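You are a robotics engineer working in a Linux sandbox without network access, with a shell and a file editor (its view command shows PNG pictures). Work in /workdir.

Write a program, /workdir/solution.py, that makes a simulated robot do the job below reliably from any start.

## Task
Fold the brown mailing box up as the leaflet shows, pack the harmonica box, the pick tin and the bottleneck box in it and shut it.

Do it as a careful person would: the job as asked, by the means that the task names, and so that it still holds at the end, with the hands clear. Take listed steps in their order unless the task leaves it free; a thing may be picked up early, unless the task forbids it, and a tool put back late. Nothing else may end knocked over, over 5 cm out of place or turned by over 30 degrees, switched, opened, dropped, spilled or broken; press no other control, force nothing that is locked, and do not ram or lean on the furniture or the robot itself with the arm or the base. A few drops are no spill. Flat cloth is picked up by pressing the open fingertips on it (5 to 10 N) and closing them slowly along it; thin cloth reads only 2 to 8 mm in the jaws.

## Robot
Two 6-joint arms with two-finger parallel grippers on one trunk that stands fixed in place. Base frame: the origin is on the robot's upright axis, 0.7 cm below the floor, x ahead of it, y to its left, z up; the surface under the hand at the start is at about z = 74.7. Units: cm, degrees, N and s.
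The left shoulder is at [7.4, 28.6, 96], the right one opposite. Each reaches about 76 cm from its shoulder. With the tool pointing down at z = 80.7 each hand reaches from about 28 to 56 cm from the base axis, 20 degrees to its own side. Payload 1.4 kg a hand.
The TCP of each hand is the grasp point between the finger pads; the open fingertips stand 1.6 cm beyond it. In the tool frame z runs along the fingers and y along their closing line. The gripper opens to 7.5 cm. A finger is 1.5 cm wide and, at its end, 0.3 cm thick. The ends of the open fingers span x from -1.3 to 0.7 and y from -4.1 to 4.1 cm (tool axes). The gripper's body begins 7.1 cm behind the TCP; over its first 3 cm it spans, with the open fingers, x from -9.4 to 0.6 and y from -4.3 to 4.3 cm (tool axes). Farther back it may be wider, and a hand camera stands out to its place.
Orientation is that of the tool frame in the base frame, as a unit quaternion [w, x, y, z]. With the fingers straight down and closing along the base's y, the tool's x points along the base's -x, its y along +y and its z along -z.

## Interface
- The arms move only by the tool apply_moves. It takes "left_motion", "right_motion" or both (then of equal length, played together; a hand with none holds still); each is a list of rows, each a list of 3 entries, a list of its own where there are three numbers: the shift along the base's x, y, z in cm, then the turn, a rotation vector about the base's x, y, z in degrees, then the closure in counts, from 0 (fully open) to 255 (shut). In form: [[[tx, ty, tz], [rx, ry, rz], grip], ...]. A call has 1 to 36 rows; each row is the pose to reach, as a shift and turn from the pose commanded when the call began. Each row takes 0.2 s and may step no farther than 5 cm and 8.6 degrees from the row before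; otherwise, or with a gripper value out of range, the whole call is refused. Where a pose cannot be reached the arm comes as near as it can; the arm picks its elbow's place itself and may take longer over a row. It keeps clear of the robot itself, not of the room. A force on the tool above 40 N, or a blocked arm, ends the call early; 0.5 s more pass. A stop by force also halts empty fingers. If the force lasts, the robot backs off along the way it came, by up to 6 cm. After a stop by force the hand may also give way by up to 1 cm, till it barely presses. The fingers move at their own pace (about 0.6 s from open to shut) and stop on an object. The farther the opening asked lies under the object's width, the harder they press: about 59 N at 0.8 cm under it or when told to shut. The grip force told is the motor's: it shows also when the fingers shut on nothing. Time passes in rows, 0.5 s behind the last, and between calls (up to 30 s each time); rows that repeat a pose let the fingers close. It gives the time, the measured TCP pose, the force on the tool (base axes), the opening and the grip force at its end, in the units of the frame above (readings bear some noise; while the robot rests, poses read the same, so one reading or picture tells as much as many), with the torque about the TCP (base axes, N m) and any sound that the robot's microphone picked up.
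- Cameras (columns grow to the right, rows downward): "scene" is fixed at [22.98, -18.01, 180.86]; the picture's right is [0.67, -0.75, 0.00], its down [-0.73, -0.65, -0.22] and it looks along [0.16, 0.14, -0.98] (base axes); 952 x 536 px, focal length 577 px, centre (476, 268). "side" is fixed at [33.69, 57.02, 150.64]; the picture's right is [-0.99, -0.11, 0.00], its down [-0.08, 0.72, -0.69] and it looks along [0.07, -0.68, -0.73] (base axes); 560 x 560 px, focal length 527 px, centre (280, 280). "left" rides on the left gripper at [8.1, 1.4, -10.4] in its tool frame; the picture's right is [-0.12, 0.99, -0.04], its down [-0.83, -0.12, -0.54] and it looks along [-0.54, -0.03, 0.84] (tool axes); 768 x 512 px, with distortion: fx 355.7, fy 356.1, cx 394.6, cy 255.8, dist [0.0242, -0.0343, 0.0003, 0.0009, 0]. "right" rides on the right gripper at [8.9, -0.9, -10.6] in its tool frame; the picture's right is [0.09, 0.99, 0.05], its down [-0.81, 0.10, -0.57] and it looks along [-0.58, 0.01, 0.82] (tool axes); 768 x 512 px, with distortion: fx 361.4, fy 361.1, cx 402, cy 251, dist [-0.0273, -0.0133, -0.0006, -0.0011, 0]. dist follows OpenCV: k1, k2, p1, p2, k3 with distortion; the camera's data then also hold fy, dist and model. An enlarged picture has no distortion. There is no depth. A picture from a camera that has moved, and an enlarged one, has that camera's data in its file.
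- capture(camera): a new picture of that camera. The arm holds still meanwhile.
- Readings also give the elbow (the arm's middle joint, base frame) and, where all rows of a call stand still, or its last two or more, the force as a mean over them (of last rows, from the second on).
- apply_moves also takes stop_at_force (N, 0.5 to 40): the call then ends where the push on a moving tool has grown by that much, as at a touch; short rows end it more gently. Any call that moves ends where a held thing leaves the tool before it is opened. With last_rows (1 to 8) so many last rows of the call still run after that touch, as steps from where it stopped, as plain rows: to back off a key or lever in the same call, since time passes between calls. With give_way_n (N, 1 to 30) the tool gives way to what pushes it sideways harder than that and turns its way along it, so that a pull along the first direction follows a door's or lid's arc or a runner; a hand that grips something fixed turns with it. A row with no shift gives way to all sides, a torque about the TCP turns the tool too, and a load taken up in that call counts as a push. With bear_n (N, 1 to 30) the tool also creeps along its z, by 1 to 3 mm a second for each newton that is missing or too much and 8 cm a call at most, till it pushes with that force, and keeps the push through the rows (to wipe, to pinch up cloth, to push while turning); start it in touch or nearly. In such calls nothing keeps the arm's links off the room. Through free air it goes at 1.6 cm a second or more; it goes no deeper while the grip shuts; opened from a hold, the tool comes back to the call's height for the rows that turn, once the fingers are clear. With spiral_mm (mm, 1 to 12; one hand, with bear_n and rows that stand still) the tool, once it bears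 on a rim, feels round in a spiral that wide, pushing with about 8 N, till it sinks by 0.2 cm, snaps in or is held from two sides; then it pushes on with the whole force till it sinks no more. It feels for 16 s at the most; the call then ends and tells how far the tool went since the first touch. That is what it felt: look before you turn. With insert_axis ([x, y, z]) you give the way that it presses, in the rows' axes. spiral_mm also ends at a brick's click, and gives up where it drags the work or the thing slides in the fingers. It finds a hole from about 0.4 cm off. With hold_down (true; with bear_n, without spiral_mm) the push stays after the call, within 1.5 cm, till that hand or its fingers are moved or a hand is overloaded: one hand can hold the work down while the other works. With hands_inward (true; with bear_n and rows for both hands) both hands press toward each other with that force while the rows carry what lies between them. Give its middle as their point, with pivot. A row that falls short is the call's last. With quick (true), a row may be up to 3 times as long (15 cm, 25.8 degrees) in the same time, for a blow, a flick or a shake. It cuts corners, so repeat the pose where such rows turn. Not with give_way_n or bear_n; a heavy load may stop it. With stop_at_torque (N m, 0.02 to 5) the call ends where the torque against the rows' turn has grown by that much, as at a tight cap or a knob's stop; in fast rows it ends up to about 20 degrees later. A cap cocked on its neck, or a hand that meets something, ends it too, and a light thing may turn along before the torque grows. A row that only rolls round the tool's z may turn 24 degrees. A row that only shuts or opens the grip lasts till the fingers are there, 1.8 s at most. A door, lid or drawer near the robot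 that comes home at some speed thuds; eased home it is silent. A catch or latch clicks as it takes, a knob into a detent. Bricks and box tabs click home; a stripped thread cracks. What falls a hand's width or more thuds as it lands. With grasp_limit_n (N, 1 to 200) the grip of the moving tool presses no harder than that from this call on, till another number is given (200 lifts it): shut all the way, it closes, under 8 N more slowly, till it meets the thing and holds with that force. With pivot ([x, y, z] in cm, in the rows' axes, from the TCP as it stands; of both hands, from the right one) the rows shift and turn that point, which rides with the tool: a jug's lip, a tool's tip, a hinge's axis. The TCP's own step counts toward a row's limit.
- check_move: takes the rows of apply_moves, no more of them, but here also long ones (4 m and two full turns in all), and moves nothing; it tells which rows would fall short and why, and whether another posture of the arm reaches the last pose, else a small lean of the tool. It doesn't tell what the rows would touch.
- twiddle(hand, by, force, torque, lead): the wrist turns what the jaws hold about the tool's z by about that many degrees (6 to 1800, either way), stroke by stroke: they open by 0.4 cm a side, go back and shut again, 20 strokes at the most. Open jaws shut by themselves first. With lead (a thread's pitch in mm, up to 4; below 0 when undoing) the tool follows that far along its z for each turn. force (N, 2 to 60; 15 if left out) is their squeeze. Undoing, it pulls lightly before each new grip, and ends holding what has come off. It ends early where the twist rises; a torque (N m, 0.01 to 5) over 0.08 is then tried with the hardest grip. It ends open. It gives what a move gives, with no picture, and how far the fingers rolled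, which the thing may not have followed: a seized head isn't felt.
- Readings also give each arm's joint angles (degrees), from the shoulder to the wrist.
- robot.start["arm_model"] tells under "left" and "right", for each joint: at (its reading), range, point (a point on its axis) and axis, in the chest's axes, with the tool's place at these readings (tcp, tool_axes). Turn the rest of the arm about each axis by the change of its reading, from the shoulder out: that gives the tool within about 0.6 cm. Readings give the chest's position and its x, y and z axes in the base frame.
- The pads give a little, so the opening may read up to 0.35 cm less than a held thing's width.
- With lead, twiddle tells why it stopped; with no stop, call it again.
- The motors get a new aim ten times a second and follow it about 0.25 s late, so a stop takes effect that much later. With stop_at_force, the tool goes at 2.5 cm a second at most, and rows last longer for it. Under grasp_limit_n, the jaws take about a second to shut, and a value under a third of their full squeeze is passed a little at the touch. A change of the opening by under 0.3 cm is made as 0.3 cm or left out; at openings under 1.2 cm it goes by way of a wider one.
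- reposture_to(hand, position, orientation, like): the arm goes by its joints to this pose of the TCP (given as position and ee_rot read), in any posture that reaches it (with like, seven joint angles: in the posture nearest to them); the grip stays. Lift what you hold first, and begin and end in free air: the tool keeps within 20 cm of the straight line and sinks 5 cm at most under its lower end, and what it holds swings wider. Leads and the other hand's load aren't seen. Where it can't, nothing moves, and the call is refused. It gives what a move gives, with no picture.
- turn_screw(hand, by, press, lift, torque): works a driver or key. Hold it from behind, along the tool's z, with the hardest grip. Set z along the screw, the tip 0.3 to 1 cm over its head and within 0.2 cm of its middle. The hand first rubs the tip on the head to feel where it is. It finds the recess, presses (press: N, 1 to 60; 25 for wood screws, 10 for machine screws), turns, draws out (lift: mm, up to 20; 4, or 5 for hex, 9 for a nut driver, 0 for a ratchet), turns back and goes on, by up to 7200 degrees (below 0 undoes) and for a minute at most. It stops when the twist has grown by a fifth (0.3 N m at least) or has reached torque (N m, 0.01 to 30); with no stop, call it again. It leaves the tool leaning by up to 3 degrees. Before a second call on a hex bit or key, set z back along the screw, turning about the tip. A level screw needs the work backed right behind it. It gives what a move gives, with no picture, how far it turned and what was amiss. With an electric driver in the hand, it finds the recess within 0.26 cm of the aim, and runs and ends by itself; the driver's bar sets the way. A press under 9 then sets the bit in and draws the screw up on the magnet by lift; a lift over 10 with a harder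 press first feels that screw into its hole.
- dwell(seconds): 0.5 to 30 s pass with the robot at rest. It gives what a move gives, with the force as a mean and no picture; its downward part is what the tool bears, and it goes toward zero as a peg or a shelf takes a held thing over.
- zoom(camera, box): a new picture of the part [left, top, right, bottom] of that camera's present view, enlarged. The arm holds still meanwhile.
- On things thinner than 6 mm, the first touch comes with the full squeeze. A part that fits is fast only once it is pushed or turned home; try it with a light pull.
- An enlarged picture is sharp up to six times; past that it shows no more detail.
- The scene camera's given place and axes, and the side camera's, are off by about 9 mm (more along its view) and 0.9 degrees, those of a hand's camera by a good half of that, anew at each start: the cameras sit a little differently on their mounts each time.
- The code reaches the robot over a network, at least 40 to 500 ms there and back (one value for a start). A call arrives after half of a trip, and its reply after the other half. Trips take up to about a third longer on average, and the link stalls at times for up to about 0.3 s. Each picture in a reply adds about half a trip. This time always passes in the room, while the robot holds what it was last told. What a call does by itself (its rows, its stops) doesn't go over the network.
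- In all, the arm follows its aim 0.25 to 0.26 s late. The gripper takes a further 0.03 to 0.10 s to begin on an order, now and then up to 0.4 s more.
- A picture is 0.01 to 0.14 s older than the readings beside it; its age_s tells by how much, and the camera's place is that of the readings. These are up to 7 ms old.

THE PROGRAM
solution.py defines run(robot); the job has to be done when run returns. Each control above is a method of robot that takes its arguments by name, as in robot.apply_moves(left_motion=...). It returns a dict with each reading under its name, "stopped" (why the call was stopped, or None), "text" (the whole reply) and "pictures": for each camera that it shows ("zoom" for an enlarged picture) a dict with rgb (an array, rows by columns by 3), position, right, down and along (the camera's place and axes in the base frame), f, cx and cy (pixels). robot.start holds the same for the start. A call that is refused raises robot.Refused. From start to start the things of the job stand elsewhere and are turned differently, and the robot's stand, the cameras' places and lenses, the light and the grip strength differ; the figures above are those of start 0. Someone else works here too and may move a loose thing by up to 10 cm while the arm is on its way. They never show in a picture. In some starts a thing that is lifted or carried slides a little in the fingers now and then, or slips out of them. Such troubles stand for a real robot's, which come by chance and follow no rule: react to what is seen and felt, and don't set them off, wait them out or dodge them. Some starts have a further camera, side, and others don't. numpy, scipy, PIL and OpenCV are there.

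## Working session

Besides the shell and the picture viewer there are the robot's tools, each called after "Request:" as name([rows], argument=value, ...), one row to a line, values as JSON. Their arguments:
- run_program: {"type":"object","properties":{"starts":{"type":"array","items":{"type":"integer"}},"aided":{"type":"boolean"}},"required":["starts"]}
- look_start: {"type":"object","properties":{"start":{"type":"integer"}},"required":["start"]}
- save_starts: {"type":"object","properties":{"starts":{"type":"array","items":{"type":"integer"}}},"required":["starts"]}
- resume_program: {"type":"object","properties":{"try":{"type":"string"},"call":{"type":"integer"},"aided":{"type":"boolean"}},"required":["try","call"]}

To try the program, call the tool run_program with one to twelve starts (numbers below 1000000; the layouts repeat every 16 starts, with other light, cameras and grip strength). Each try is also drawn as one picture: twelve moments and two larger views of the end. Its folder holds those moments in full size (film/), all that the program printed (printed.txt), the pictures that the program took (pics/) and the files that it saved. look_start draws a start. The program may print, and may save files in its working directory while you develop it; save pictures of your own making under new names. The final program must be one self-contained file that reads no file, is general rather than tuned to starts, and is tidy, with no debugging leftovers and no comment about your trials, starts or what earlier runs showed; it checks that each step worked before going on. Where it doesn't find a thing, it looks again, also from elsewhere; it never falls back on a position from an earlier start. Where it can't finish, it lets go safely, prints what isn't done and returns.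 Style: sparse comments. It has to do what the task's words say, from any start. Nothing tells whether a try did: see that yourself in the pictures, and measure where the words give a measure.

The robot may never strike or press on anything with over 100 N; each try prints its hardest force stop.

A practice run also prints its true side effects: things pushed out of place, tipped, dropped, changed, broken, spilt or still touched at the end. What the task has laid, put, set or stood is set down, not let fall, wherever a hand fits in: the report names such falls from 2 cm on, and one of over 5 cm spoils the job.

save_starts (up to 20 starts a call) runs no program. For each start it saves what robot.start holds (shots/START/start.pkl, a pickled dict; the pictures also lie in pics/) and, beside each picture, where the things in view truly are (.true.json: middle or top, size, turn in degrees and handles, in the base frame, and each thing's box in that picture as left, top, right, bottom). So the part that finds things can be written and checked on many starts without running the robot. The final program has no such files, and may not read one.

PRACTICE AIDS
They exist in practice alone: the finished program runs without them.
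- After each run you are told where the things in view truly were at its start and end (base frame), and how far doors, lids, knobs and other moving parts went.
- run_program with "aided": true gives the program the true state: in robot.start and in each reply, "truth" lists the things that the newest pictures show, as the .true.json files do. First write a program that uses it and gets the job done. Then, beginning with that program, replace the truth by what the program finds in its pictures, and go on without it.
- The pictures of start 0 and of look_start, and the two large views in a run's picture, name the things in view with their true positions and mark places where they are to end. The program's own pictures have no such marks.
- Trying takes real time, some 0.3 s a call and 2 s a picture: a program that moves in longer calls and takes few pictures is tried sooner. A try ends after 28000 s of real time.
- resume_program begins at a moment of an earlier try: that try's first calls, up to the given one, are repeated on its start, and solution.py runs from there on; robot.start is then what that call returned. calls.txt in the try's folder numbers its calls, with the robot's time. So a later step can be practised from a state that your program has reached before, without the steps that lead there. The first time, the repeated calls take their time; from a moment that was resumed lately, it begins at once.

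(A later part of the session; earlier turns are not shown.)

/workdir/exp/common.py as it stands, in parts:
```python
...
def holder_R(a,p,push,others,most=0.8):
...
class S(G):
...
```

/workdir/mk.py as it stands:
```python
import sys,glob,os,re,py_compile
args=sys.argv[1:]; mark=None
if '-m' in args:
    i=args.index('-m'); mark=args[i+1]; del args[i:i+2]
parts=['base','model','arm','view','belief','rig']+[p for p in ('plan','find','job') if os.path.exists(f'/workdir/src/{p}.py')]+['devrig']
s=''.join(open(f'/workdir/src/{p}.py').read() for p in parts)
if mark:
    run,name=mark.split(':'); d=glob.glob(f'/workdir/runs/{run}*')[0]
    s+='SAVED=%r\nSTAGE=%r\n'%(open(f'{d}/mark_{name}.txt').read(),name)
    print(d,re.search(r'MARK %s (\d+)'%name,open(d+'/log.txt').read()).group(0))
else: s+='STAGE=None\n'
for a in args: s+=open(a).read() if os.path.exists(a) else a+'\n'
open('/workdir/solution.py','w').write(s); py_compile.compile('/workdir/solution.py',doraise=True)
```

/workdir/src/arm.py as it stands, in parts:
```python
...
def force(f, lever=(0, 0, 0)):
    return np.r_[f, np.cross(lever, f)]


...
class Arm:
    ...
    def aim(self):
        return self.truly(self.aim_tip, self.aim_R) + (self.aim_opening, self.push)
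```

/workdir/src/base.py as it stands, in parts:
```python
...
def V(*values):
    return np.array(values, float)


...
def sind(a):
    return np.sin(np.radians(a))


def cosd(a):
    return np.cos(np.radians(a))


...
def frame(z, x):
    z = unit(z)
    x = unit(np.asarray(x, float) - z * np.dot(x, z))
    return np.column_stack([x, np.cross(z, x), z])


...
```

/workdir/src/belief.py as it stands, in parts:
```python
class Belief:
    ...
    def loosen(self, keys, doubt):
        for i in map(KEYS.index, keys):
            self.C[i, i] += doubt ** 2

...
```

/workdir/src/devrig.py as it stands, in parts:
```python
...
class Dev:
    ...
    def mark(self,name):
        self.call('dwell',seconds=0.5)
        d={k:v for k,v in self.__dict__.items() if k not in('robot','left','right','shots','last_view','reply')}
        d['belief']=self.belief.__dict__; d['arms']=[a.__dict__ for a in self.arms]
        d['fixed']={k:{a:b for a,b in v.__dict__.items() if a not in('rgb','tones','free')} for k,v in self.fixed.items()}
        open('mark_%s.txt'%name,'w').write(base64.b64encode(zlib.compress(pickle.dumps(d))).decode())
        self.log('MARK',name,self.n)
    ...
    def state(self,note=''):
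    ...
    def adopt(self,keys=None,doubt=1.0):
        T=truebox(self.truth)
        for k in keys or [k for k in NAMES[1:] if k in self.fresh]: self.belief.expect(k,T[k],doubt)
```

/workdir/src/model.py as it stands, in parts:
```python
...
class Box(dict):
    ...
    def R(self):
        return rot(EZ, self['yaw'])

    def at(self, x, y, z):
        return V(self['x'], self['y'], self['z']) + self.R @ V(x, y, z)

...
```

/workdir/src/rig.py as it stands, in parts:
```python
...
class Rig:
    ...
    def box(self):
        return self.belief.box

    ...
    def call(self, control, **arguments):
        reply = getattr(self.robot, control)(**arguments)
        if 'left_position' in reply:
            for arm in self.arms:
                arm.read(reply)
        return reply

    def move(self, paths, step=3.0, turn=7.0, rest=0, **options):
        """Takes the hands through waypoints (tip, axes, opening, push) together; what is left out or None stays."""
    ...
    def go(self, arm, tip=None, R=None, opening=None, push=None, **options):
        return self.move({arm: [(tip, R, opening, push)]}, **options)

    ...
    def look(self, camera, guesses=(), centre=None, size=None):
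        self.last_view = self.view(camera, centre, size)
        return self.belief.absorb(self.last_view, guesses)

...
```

Request:
resume_program(try="022_start14", call=41, aided=true)

```text
start 14: the program ran to its end; ended at 131 s after 36 calls; force stops 0; side effects: wj box is still touched; picture: runs/023_start14/film.png
truly, at the start (base frame, cm): brown mailing box middle [41.0, 12.0, 74.0], turned 137.0 degrees; harmonica box middle [60.7, -0.9, 76.1], turned 42.0 degrees; brown mailing box inside top [40.9, 11.9, 74.2], turned 137.0 degrees; pick tin middle [64.0, -6.7, 75.9], turned -154.0 degrees; bottleneck box middle [70.3, -10.8, 76.3], turned -91.0 degrees; brown mailing box right side middle [32.9, 19.7, 74.0], turned to 0.0 degrees (shut 90.0, open 0.0); brown mailing box right front ear middle [41.0, 28.3, 74.0], turned to -0.0 degrees (shut 90.0, open 0.0); brown mailing box right back ear middle [24.9, 11.3, 74.0], turned to 0.0 degrees (shut 90.0, open 0.0); brown mailing box front wall middle [49.1, 20.6, 74.0], turned to -0.0 degrees (shut 90.0, open 0.0); brown mailing box back wall middle [33.0, 3.5, 74.0], turned to -0.0 degrees (shut 90.0, open 0.0); brown mailing box wall top middle [51.1, 22.7, 74.0], turned to -0.0 degrees (shut 90.0, open 0.0); brown mailing box inner wall middle [53.0, 24.7, 74.0], turned to 0.0 degrees (shut 90.0, open 0.0); brown mailing box left side middle [49.2, 4.3, 74.0], turned to -0.0 degrees (shut 90.0, open 0.0); teal band t-shirt middle [43.1, -50.0, 77.0], its own corners (two of the hem, then the upper outer ends) [[35.3, -51.2, 74.0], [42.4, -49.7, 74.0], [49.0, -59.3, 74.0], [37.0, -42.8, 74.0]], the middle of its top edge [51.7, -51.4, 74.4], 20% lying open; brown mailing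 box left front ear middle [57.2, 12.9, 74.0], turned to -0.0 degrees (shut 90.0, open 0.0); brown mailing box left back ear middle [41.1, -4.1, 74.0], turned to 0.0 degrees (shut 90.0, open 0.0)
truly, at the end (base frame, cm): brown mailing box middle [42.5, 10.6, 74.0], turned 135.0 degrees; harmonica box middle [60.7, -0.9, 76.1], turned 42.0 degrees; brown mailing box inside top [42.4, 10.5, 74.2], turned 135.0 degrees; pick tin middle [64.0, -6.7, 75.9], turned -154.0 degrees; bottleneck box middle [70.3, -10.8, 76.3], turned -91.0 degrees; brown mailing box right side middle [34.7, 18.5, 74.6], turned to 13.2 degrees (shut 90.0, open 0.0); brown mailing box right front ear middle [43.0, 26.8, 74.6], turned to 0.0 degrees (shut 90.0, open 0.0); brown mailing box left side middle [50.4, 2.6, 74.0], turned to 0.1 degrees (shut 90.0, open 0.0); brown mailing box front wall middle [50.8, 18.8, 74.0], turned to 0.0 degrees (shut 90.0, open 0.0); brown mailing box wall top middle [52.9, 20.9, 74.0], turned to -0.0 degrees (shut 90.0, open 0.0); brown mailing box left front ear middle [58.7, 10.9, 74.0], turned to 0.0 degrees (shut 90.0, open 0.0); brown mailing box back wall middle [34.2, 2.3, 74.0], turned to 0.0 degrees (shut 90.0, open 0.0); brown mailing box left back ear middle [42.1, -5.6, 74.0], turned to 0.0 degrees (shut 90.0, open 0.0); brown mailing box inner wall middle [54.9, 22.9, 74.0], turned to -0.0 degrees (shut 90.0, open 0.0); brown mailing box right back ear middle [26.4, 10.2, 74.6], turned to 0.0 degrees (shut 90.0, open 0.0); brown mailing box lid middle [26.2, -5.6, 74.0], turned to -0.0 degrees (shut 90.0, open 0.0)
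truly, parts that move: brown mailing box right side turns from 90 (shut) to 0 (open) degrees: 0 at the start, 0 to 36.4 on the way, 13.2 at the end; brown mailing box right front ear turns from 90 (shut) to 0 (open) degrees: -0 at the start, -0 to -0 on the way, 0 at the end; brown mailing box right back ear turns from 90 (shut) to 0 (open) degrees: 0 at the start, 0 to 0 on the way, 0 at the end; brown mailing box front wall turns from 90 (shut) to 0 (open) degrees: -0 at the start, -0 to 0.1 on the way, 0 at the end; brown mailing box back wall turns from 90 (shut) to 0 (open) degrees: -0 at the start, -0 to 0.1 on the way, 0 at the end; brown mailing box wall top turns from 90 (shut) to 0 (open) degrees: -0 at the start, -0 to -0 on the way, -0 at the end; brown mailing box inner wall turns from 90 (shut) to 0 (open) degrees: 0 at the start, 0 to 0 on the way, -0 at the end; brown mailing box left side turns from 90 (shut) to 0 (open) degrees: -0 at the start, -0 to 0.1 on the way, 0.1 at the end
```

```bash
cd /workdir && ./lg | sed 's/box[^)]*)//;s/| R.*//'
```

```text
runs/023_start14
[43] 24 18 l sup 0.63:  S+=10 | L[16.5 -4.7 4.3] F[0 -3 -3] w3.0
[45] 24 18 under:  S+=9 | L[13.7 -5.0 0.4] F[5 1 2] w0.0 
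[46] 24 18 a 30:  S+=12 | L[13.6 -5.0 0.7] F[8 -2 -1] w0.0 
[47] 24 18 a 50:  S+=21 | L[13.3 -5.0 1.5] F[9 -2 -1] w0.0 
[48] 24 18 a 70:  S+=29 | L[12.6 -5.0 2.2] F[10 -2 -1] w0.0 
[49] 24 18 a 50:  S+=25 | L[12.9 -5.1 1.8] F[3 -1 1] w0.0 
[50] 24 18 a 30:  S+=16 | L[13.1 -5.1 1.0] F[2 1 2] w0.0 
[51] 24 18 a 15:  S+=11 | L[13.2 -5.0 0.3] F[2 1 2] w0.0 
[52] 24 18 a 30:  S+=16 | L[13.1 -4.9 0.8] F[3 -3 -3] w0.0 
[53] 24 18 a 50:  S+=24 | L[12.8 -4.9 1.6] F[7 -2 -3] w0.0 
[54] 24 18 a 70:  S+=32 | L[12.4 -4.9 2.2] F[10 -2 -2] w0.0 
[55] 24 18 a 95:  S+=36 | L[11.1 -5.0 2.5] F[11 -2 1] w0.0 
[56] 24 18 a 70:  S+=34 | L[11.4 -5.1 2.4] F[1 -3 -3] w0.0 
[57] 24 18 a 50:  S+=15 | L[11.7 -5.0 2.6] F[-1 -0 1] w0.0 
[58] 24 18 a 25:  S+=13 | L[12.3 -5.1 1.4] F[-0 1 2] w0.0 
[59] 24 18 a 50:  S+=13 | L[11.7 -4.9 2.5] F[-0 -3 -3] w0.0 
[60] 24 18 a 70:  S+=13 | L[10.7 -4.9 3.2] F[1 -0 -1] w0.0 
[61] 24 18 a 95:  S+=13 | L[9.1 -4.7 3.7] F[1 0 -1] w0.0 
[62] 24 18 a 120:  S+=13 | L[7.4 -4.9 3.8] F[2 2 2] w0.0 
[63] 24 18 a 95:  S+=13 | L[8.8 -4.8 3.8] F[-2 -2 -2] w0.0 
[64] 24 18 a 70:  S+=13 | L[10.4 -4.9 3.5] F[-1 -1 -0] w0.0 
[65] 24 18 a 50:  S+=13 | L[11.3 -5.1 2.9] F[-0 0 1] w0.0 
[66] 24 18 a 30:  S+=13 | L[12.2 -4.9 1.8] F[0 1 2] w0.0 
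[67] 24 18 a 50:  S+=13 | L[11.8 -5.0 2.4] F[1 0 -2] w0.0 
[68] 24 18 a 70:  S+=13 | L[10.7 -4.9 3.2] F[0 -1 -2] w0.0 
[69] 24 18 a 95:  S+=13 | L[9.1 -4.8 3.6] F[1 1 0] w0.0 
[70] 24 18 a 120:  S+=13 | L[7.3 -5.1 3.8] F[2 2 2] w0.0 
[71] 24 18 a 150:  S+=13 | L[5.7 -5.1 2.7] F[2 4 2] w0.0 
[72] 24 18 a 120:  S+=13 | L[7.3 -5.1 3.4] F[-1 -1 -2] w0.0 
[73] 24 18 a 95:  S+=13 | L[8.8 -5.0 3.7] F[-1 -1 -2] w0.0 
[74] 24 18 a 70:  S+=13 | L[10.4 -5.1 3.4] F[-1 -1 -1] w0.0 
[75] 24 18 a 45:  S+=13 | L[11.6 -5.2 2.7] F[-0 1 2] w0.0 
[76] 24 18 rel20:  S+=13 | L[11.6 -5.2 2.7] F[-0 0 1] w0.0 
MARK one 77
```

```bash
cd /workdir && cat > exp/e6.py <<'E'
def run(robot):
    g=S(robot); A,H=g.arms
    b=g.box; P=lambda *a:g.box.at(*a); O=lambda z,x: g.box.R@frame(z,x); F=lambda *a: g.box.R@V(*a)
    y=-5
    RA=O(V(-0.8,0,-1),V(0,1,0)); off=RA[:,1]*np.sign(RA[2,1])*3.7
    g.go(A,P(15,y,2)+off,RA,7.4); g.adopt(['side+'],2); g.belief.loosen(['x','y','yaw'],1); g.look(A.name)
    hp=force(F(0,0,-14))
    RH=holder_R(H,P(-5,-1,0.3),hp,[(P(4,y,3)+off,A.aim[1])])
    assert g.move({H:[(P(-5,-1,10),RH,0),(P(-5,-1,1.5),),(P(-5,-1,0.3),),(None,None,None,hp)]},rest=1)
    g.move({A:[(P(15,y,0.2)+off,None,None,force(F(0,0,-2))),(P(13.1,y,0.2)+off,None,None,force(F(-3,0,-2)))]},step=1,rest=1); g.state('under')
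    def arc(a):
        if a<52: return P(8.65+5.1*cosd(a),y,5.1*sind(a))+RA[:,2]*1.0+off
        return P(8.65+4*cosd(a),y,4*sind(a))+off
    for a in (25,40,55,40,25,15,30,50,70,90,70,50,30,50,70,90,-20,70,50,30,50,70,95,120,95,70,50,30,50,70,95,120,150,120,95,70,45):
        if a<0: g.call('dwell',seconds=-a)
        else: g.go(A,arc(a),push=force(F(-sind(a),0,cosd(a))*1.5),step=1,rest=2)
        g.state('a %d'%a)
    g.call('dwell',seconds=20); g.state('rel20')
    g.mark('one')
E
python3 mk.py -m 022:lifted exp/common.py exp/e6.py
```

```text
/workdir/runs/022_start14 MARK lifted 41
```

Request:
resume_program(try="022_start14", call=41, aided=true)

```text
start 14: the program ran to its end; ended at 160 s after 43 calls; force stops 0; side effects: wj box is still touched; wj box right side is still touched; picture: runs/024_start14/film.png
truly, at the start (base frame, cm): brown mailing box middle [41.0, 12.0, 74.0], turned 137.0 degrees; harmonica box middle [60.7, -0.9, 76.1], turned 42.0 degrees; brown mailing box inside top [40.9, 11.9, 74.2], turned 137.0 degrees; pick tin middle [64.0, -6.7, 75.9], turned -154.0 degrees; bottleneck box middle [70.3, -10.8, 76.3], turned -91.0 degrees; brown mailing box right side middle [32.9, 19.7, 74.0], turned to 0.0 degrees (shut 90.0, open 0.0); brown mailing box right front ear middle [41.0, 28.3, 74.0], turned to -0.0 degrees (shut 90.0, open 0.0); brown mailing box right back ear middle [24.9, 11.3, 74.0], turned to 0.0 degrees (shut 90.0, open 0.0); brown mailing box front wall middle [49.1, 20.6, 74.0], turned to -0.0 degrees (shut 90.0, open 0.0); brown mailing box back wall middle [33.0, 3.5, 74.0], turned to -0.0 degrees (shut 90.0, open 0.0); brown mailing box wall top middle [51.1, 22.7, 74.0], turned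 to -0.0 degrees (shut 90.0, open 0.0); brown mailing box inner wall middle [53.0, 24.7, 74.0], turned to 0.0 degrees (shut 90.0, open 0.0); brown mailing box left side middle [49.2, 4.3, 74.0], turned to -0.0 degrees (shut 90.0, open 0.0); teal band t-shirt middle [43.1, -50.0, 77.0], its own corners (two of the hem, then the upper outer ends) [[35.3, -51.2, 74.0], [42.4, -49.7, 74.0], [49.0, -59.3, 74.0], [37.0, -42.8, 74.0]], the middle of its top edge [51.7, -51.4, 74.4], 20% lying open; brown mailing box left front ear middle [57.2, 12.9, 74.0], turned to -0.0 degrees (shut 90.0, open 0.0); brown mailing box left back ear middle [41.1, -4.1, 74.0], turned to 0.0 degrees (shut 90.0, open 0.0)
truly, at the end (base frame, cm): brown mailing box middle [41.8, 11.3, 74.0], turned 136.0 degrees; harmonica box middle [60.7, -0.9, 76.1], turned 42.0 degrees; brown mailing box inside top [41.7, 11.2, 74.2], turned 136.0 degrees; pick tin middle [64.0, -6.7, 75.9], turned -154.0 degrees; bottleneck box middle [70.3, -10.8, 76.3], turned -91.0 degrees; brown mailing box left side middle [49.8, 3.4, 74.1], turned to 1.4 degrees (shut 90.0, open 0.0); brown mailing box right side middle [34.3, 18.6, 75.8], turned to 44.0 degrees (shut 90.0, open 0.0); brown mailing box right front ear middle [42.5, 27.0, 75.8], turned to 0.0 degrees (shut 90.0, open 0.0); brown mailing box front wall middle [50.0, 19.7, 74.1], turned to 0.8 degrees (shut 90.0, open 0.0); brown mailing box left front ear middle [58.0, 11.8, 74.1], turned to 0.0 degrees (shut 90.0, open 0.0); brown mailing box back wall middle [33.6, 2.9, 74.0], turned to 0.0 degrees (shut 90.0, open 0.0); brown mailing box left back ear middle [41.6, -4.9, 74.1], turned to 0.1 degrees (shut 90.0, open 0.0); brown mailing box wall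 top middle [52.0, 21.7, 74.1], turned to -0.0 degrees (shut 90.0, open 0.0); brown mailing box inner wall middle [54.0, 23.8, 74.1], turned to -0.0 degrees (shut 90.0, open 0.0); brown mailing box right back ear middle [26.1, 10.3, 75.8], turned to -0.0 degrees (shut 90.0, open 0.0); order board middle [65.4, -5.5, 74.4], turned 39.0 degrees
truly, parts that move: brown mailing box right side turns from 90 (shut) to 0 (open) degrees: 0 at the start, 0 to 56.9 on the way, 44 at the end; brown mailing box right front ear turns from 90 (shut) to 0 (open) degrees: -0 at the start, -0 to -0 on the way, 0 at the end; brown mailing box right back ear turns from 90 (shut) to 0 (open) degrees: 0 at the start, 0 to 0 on the way, -0 at the end; brown mailing box front wall turns from 90 (shut) to 0 (open) degrees: -0 at the start, -0 to 0.8 on the way, 0.8 at the end; brown mailing box back wall turns from 90 (shut) to 0 (open) degrees: -0 at the start, -0 to 1.6 on the way, 0 at the end; brown mailing box wall top turns from 90 (shut) to 0 (open) degrees: -0 at the start, -0 to -0 on the way, -0 at the end; brown mailing box inner wall turns from 90 (shut) to 0 (open) degrees: 0 at the start, 0 to 0 on the way, -0 at the end; brown mailing box left side turns from 90 (shut) to 0 (open) degrees: -0 at the start, -0 to 4.6 on the way, 1.4 at the end
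```

```bash
cd /workdir && ./lg | sed 's/box[^)]*)//;s/w7.*//;s/24 18//'
```

```text
runs/024_start14
[43]  l sup 0.69:  S+=10 | L[12.8 -4.6 4.4] F[-0 -0 2] 
[45]  under:  S+=10 | L[10.3 -5.0 2.5] F[2 0 0] 
[46]  a 25:  S+=20 | L[10.0 -5.0 3.4] F[2 -1 -4] 
[47]  a 40:  S+=27 | L[9.7 -5.1 3.9] F[2 -1 -5] 
[48]  a 55:  S+=32 | L[9.4 -5.1 4.3] F[5 -1 -5] 
[49]  a 40:  S+=31 | L[9.6 -5.1 4.4] F[1 -1 -1] 
[50]  a 25:  S+=23 | L[10.0 -5.1 3.6] F[2 1 2] 
[51]  a 15:  S+=16 | L[10.2 -5.1 3.0] F[1 -0 2] 
[52]  a 30:  S+=24 | L[9.9 -5.0 3.7] F[1 -1 -5] 
[53]  a 50:  S+=30 | L[9.5 -5.0 4.2] F[3 -1 -6] 
[54]  a 70:  S+=36 | L[9.1 -5.0 4.3] F[8 0 -1] 
[55]  a 90:  S+=45 | L[8.2 -4.9 4.5] F[9 1 0] 
[56]  a 70:  S-=1 S+=45 | L[8.3 -4.9 4.9] F[-0 -3 -4] 
[57]  a 50:  S-=1 S+=41 | L[8.8 -5.0 4.9] F[-1 -2 -4] 
[58]  a 30:  S-=1 S+=32 | L[9.5 -5.0 4.2] F[0 1 1] 
[59]  a 50:  S-=1 S+=38 | L[9.0 -4.9 4.9] F[1 -2 -6] 
[60]  a 70:  S-=1 S+=44 | L[8.6 -4.9 4.9] F[5 -1 -2] 
[61]  a 90:  S-=1 S+=55 | L[7.5 -4.8 5.1] F[8 1 0] 
[62]  a -20:  S-=1 S+=55 | L[7.5 -4.8 5.1] F[5 0 -1] 
[63]  a 70:  S-=1 S+=53 | L[7.8 -4.8 5.2] F[-1 -3 -4] 
[64]  a 50:  S-=1 S+=48 | L[8.5 -4.8 5.2] F[-1 -2 -3] 
[65]  a 30:  S-=1 S+=36 | L[9.2 -4.9 4.5] F[0 0 1] 
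[66]  a 50:  S-=1 S+=43 | L[8.7 -4.7 4.9] F[2 -0 -5] 
[67]  a 70:  S-=1 S+=50 | L[8.1 -4.7 5.2] F[5 2 -2] 
[68]  a 95:  S-=1 S+=55 | L[7.3 -4.6 4.9] F[7 1 0] 
[69]  a 120:  S-=1 S+=57 | L[6.5 -4.4 3.8] F[9 1 1] 
[70]  a 95:  S-=2 S+=53 B=1 | L[6.7 -4.5 4.7] F[1 1 -4] 
[71]  a 70:  S-=2 S+=50 | L[7.5 -4.7 5.3] F[-2 -1 -4] 
[72]  a 50:  S-=1 S+=47 | L[8.4 -4.9 5.2] F[-1 -1 -2] 
[73]  a 30:  S-=1 S+=36 | L[9.3 -5.0 4.6] F[-0 0 2] 
[74]  a 50:  S-=1 S+=44 | L[8.7 -4.9 5.1] F[1 -1 -5] 
[75]  a 70:  S-=1 S+=51 | L[8.0 -4.9 5.3] F[4 -0 -2] 
[76]  a 95:  S-=1 S+=56 | L[7.3 -4.8 5.0] F[8 1 0] 
[77]  a 120:  S-=1 S+=57 | L[6.5 -4.5 4.0] F[8 1 2] 
[78]  a 150:  S-=1 S+=55 | L[5.4 -4.2 2.1] F[7 1 2] 
[79]  a 120:  S-=5 S+=48 F=1 B=2 | L[5.5 -4.3 3.7] F[-2 -2 -8] 
[80]  a 95:  S-=4 S+=48 F=1 B=1 | L[6.5 -4.4 4.8] F[-1 -2 -6] 
[81]  a 70:  S-=3 S+=46 F=1 B=1 | L[7.5 -4.6 5.4] F[-2 -2 -5] 
[82]  a 45:  S-=1 S+=44 F=1 | L[8.6 -4.9 5.1] F[0 1 -0] 
[83]  rel20:  S-=1 S+=44 F=1 | L[8.6 -4.9 5.1] F[0 0 -1] 
MARK one 84
```

```bash
cd /workdir && ls -la && ls src exp runs && wc -l src/*.py exp/*.py && cat src/base.py src/model.py
```

```text
total 164
drwxr-xr-x 10 agent agent  4096 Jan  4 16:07 .
drwxr-xr-x 22 root  root   4096 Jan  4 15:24 ..
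drwxr-xr-x  2 agent agent  4096 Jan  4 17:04 __pycache__
-rw-r--r--  1 agent agent   277 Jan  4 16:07 dev.py
drwxr-xr-x  2 agent agent  4096 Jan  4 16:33 exp
-rwxr-xr-x  1 agent agent   140 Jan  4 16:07 lg
-rw-r--r--  1 agent agent   758 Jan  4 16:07 mk.py
-rwxr-xr-x  1 agent agent    84 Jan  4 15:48 mk.sh
drwxr-xr-x  2 agent agent  4096 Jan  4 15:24 pics
-rwxr-xr-x  1 agent agent   111 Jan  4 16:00 py
drwxr-xr-x 28 agent agent  4096 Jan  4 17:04 runs
drwxr-xr-x 34 agent agent  4096 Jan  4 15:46 shots
-rw-r--r--  1 agent agent 98675 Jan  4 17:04 solution.py
drwxr-xr-x  2 agent agent  4096 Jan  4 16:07 src
drwxr-xr-x  3 agent agent  4096 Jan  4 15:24 start0
drwxr-xr-x  2 agent agent  4096 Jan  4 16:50 tmp
-rw-r--r--  1 agent agent  2538 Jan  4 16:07 tools.py
exp:
common.py
e1.py
e2.py
e3.py
e4.py
e5.py
e6.py
e7.py

runs:
002_start5
004_start1
005_start4
006_start4
007_start10
007_start13
007_start4
008_start4
009_start4
010_start4
011_start4
012_start4
013_start4
014_start4
015_start4
016_start4
017_start4
018_start1
018_start2
018_start4
019_start4
020_start14
021_start14
022_start14
023_start14
024_start14

src:
arm.py
base.py
belief.py
devlib.py
devrig.py
model.py
rig.py
view.py
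  140 src/arm.py
   63 src/base.py
   58 src/belief.py
  128 src/devlib.py
   92 src/devrig.py
  149 src/model.py
  151 src/rig.py
  147 src/view.py
   38 exp/common.py
   18 exp/e1.py
   25 exp/e2.py
   25 exp/e3.py
   17 exp/e4.py
   36 exp/e5.py
   19 exp/e6.py
   36 exp/e7.py
 1142 total
"""Folds a card mailing box from its flat blank, packs three things into it and shuts it."""
import itertools
import re

import cv2
import numpy as np
from scipy.spatial import ConvexHull
from scipy.spatial.transform import Rotation

EX, EY, EZ = np.eye(3)


class Trouble(Exception):
    """A step that can't be finished."""


def V(*values):
    return np.array(values, float)


def unit(v):
    return np.asarray(v, float) / np.linalg.norm(v, axis=-1, keepdims=True)


def dot(a, b):
    return (a * b).sum(-1)


def sind(a):
    return np.sin(np.radians(a))


def cosd(a):
    return np.cos(np.radians(a))


def atand(y, x):
    return np.degrees(np.arctan2(y, x))


def wrap(a, period=360):
    return (a + period / 2) % period - period / 2


def from_rotvec(v):
    return Rotation.from_rotvec(np.radians(v)).as_matrix()


def rotvec(R):
    return np.degrees(Rotation.from_matrix(R).as_rotvec())


def rot(axis, degrees):
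    return cv2.Rodrigues(unit(axis) * np.radians(degrees))[0]


def frame(z, x):
    z = unit(z)
    x = unit(np.asarray(x, float) - z * np.dot(x, z))
    return np.column_stack([x, np.cross(z, x), z])


DOWN = frame(-EZ, -EX)


# ---------------------------------------------------------------- the blank
# Blank frame: origin under the middle of the floor, x across, y toward the lid, z up.

HALF_CARD = 0.15
STATE = ['x', 'y', 'z', 'yaw']


class Panel:
    def __init__(self, name, parent, hinge, outward, outline):
        self.name, self.parent = name, parent
        self.hinge = V(*hinge, HALF_CARD)
        self.axis = np.cross(V(*outward, 0), EZ)
        poly = np.array(outline, float)
        self.outline = poly if cv2.contourArea(np.float32(poly), True) > 0 else poly[::-1]
        hull = cv2.convexHull(np.float32(poly))[:, 0].astype(float)
        along = np.roll(hull, -1, 0) - hull
        self.normals = along[:, ::-1] * [1, -1] / np.linalg.norm(along, axis=1)[:, None]
        self.offsets = (self.normals * hull).sum(1)


def mirrored(half):
    return half + [(-x, y) for x, y in half[::-1]]


def make_panels():
    panels = [
        Panel('floor', None, (0, 0), (1, 0), mirrored([(8.65, -9.15), (8.65, 9.15)])),
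        Panel('front', 'floor', (0, -9.15), (0, -1), mirrored([(8.79, -9.15), (8.79, -14.27), (8.39, -14.27)])),
        Panel('top', 'front', (0, -14.27), (0, -1), mirrored([(8.39, -14.27), (8.39, -14.92)])),
        Panel('inner', 'top', (0, -14.92), (0, -1),
              mirrored([(8.39, -14.92), (8.1, -19.8), (6.52, -19.8), (6.32, -20.1), (3.2, -20.1), (3.0, -19.8)])),
        Panel('back', 'floor', (0, 9.15), (0, 1), mirrored([(8.67, 9.15), (8.67, 14.27), (8.25, 14.27)])),
        Panel('lid', 'back', (0, 14.27), (0, 1), mirrored([(8.25, 14.27), (8.25, 31.56)])),
        Panel('flap', 'lid', (0, 31.56), (0, 1), mirrored([(7.72, 31.56), (6.5, 35.83)]))]
    for s, tag in ((1, '+'), (-1, '-')):
        def on_side(points):
            return [(s * x, y) for x, y in points]
        panels += [
            Panel('side' + tag, 'floor', (s * 8.65, 0), (s, 0),
                  on_side([(8.65, -8.85), (13.76, -8.85), (13.76, 8.85), (8.65, 8.85)])),
            Panel('front ear' + tag, 'side' + tag, (0, -8.85), (0, -1),
                  on_side([(8.98, -8.85), (13.6, -8.85), (13.6, -12.8), (12.6, -14.77), (8.98, -14.77)])),
            Panel('back ear' + tag, 'side' + tag, (0, 8.85), (0, 1),
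                  on_side([(8.98, 8.85), (13.6, 8.85), (13.6, 12.65), (12.6, 14.65), (8.98, 14.65)])),
            Panel('wing' + tag, 'lid', (s * 8.25, 0), (s, 0),
                  on_side([(8.25, 14.89), (9.05, 15.05), (9.9, 15.63), (10.78, 16.62), (11.68, 17.95),
                           (12.5, 19.57), (12.5, 29.2), (8.25, 30.94)]))]
    return {p.name: p for p in panels}


PANELS = make_panels()
NAMES = list(PANELS)
KEYS = STATE + NAMES[1:]


def lineage(name):
    return [] if name == 'floor' else [name] + lineage(PANELS[name].parent)


def make_edge_samples(spacing=0.6):
    """Points on the panels' borders: panel, place, outward direction, and the crease they lie on (0: a cut edge)."""
    rows = []
    slots = [np.array([(a, -8.71), (a, -8.22), (a + 3.66, -8.22), (a + 3.66, -8.71)]) for a in (-6.6, 2.94)]
    for i, panel in enumerate(PANELS.values()):
        joined = [p for p in PANELS.values() if p.parent and panel.name in (p.name, p.parent)]
        for poly in [panel.outline] + (slots if i == 0 else []):
            for a, b in zip(poly, np.roll(poly, -1, 0)):
                length = np.linalg.norm(b - a)
                if length < 0.6:
                    continue
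                t = (b - a) / length
                crease = [NAMES.index(p.name) for p in joined
                          if max(abs(np.cross(p.axis, V(*e, 0) - p.hinge)[2]) for e in (a, b)) < 0.02]
                n = max(1, round(length / spacing))
                rows += [(i, *(a + (b - a) * (k + 0.5) / n), t[1], -t[0], max(crease + [0])) for k in range(n)]
    rows = np.array(rows)
    flat = np.zeros((len(rows), 1))
    return (rows[:, 0].astype(int), np.hstack([rows[:, 1:3], flat + HALF_CARD]),
            np.hstack([rows[:, 3:5], flat]), rows[:, 5].astype(int))


EDGE_PANEL, EDGE_POINT, EDGE_OUT, EDGE_CREASE = make_edge_samples()
MOVED_BY = np.array([[h in lineage(n) for h in NAMES[1:]] for n in NAMES])


class Box(dict):
    """The blank's place on the table and the angle of each crease."""

    def __init__(self, *args, **values):
        super().__init__({k: 0.0 for k in KEYS})
        self.update(*args, **values)

    @property
    def R(self):
        return rot(EZ, self['yaw'])

    def at(self, x, y, z):
        return V(self['x'], self['y'], self['z']) + self.R @ V(x, y, z)

    def local(self, p):
        return (p - self.at(0, 0, 0)) @ self.R

    def frames(self):
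        out = {'floor': (self.R, self.at(0, 0, 0))}
        for name in NAMES[1:]:
            panel = PANELS[name]
            R, t = out[panel.parent]
            turn = rot(panel.axis, self[name])
            out[name] = (R @ turn, t + R @ (panel.hinge - turn @ panel.hinge))
        return out

    def on(self, name, x, y, off=0.0):
        R, t = self.frames()[name]
        return t + R @ V(x, y, HALF_CARD + off)

    def edges(self, eye):
        """The border samples that show from `eye`: index, place, direction, outward direction, face normal."""
        frames = self.frames()
        Rs = np.array([f[0] for f in frames.values()])[EDGE_PANEL]
        ts = np.array([f[1] for f in frames.values()])[EDGE_PANEL]
        P = np.einsum('nij,nj->ni', Rs, EDGE_POINT) + ts
        out = np.einsum('nij,nj->ni', Rs, EDGE_OUT)
        facing = np.sign(((eye - P) * Rs[:, :, 2]).sum(1))
        face = Rs[:, :, 2] * facing[:, None]
        bend = np.array([0.0] + [self[n] for n in NAMES[1:]])[EDGE_CREASE] * facing
        P = P + HALF_CARD * (face - out * np.tan(np.radians(np.clip(bend, 0, 130)) / 2)[:, None])
        shows = (EDGE_CREASE == 0) | (np.abs(bend) > 35)
        for i, (name, (R, t)) in enumerate(frames.items()):
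            a, b = (P - t) @ R - V(0, 0, HALF_CARD), (eye - t) @ R - V(0, 0, HALF_CARD)
            for level in (HALF_CARD - 0.02, 0.02 - HALF_CARD):
                u = (level - a[:, 2]) / (b[2] - a[:, 2] + 1e-9)
                hit = a[:, :2] + u[:, None] * (b - a)[:, :2]
                inside = (hit @ PANELS[name].normals.T < PANELS[name].offsets + 0.05).all(1)
                shows &= ~(inside & (u * np.linalg.norm(b - a, axis=1) > 0.1) & (u < 1) & (EDGE_PANEL != i))
        k = np.flatnonzero(shows)
        return k, P[k], np.cross(Rs[k, :, 2], out[k]), out[k], face[k]

    def jacobian(self, k, P):
        J = np.zeros((len(P), 3, len(KEYS)))
        J[:, :, :3] = np.eye(3)
        J[:, :, 3] = np.radians(np.cross(EZ, P - self.at(0, 0, 0)))
        frames = self.frames()
        for j, name in enumerate(NAMES[1:]):
            R, t = frames[name]
            m = MOVED_BY[EDGE_PANEL[k], j]
            J[m, :, 4 + j] = np.radians(np.cross(R @ PANELS[name].axis, P[m] - t - R @ PANELS[name].hinge))
        return J
```

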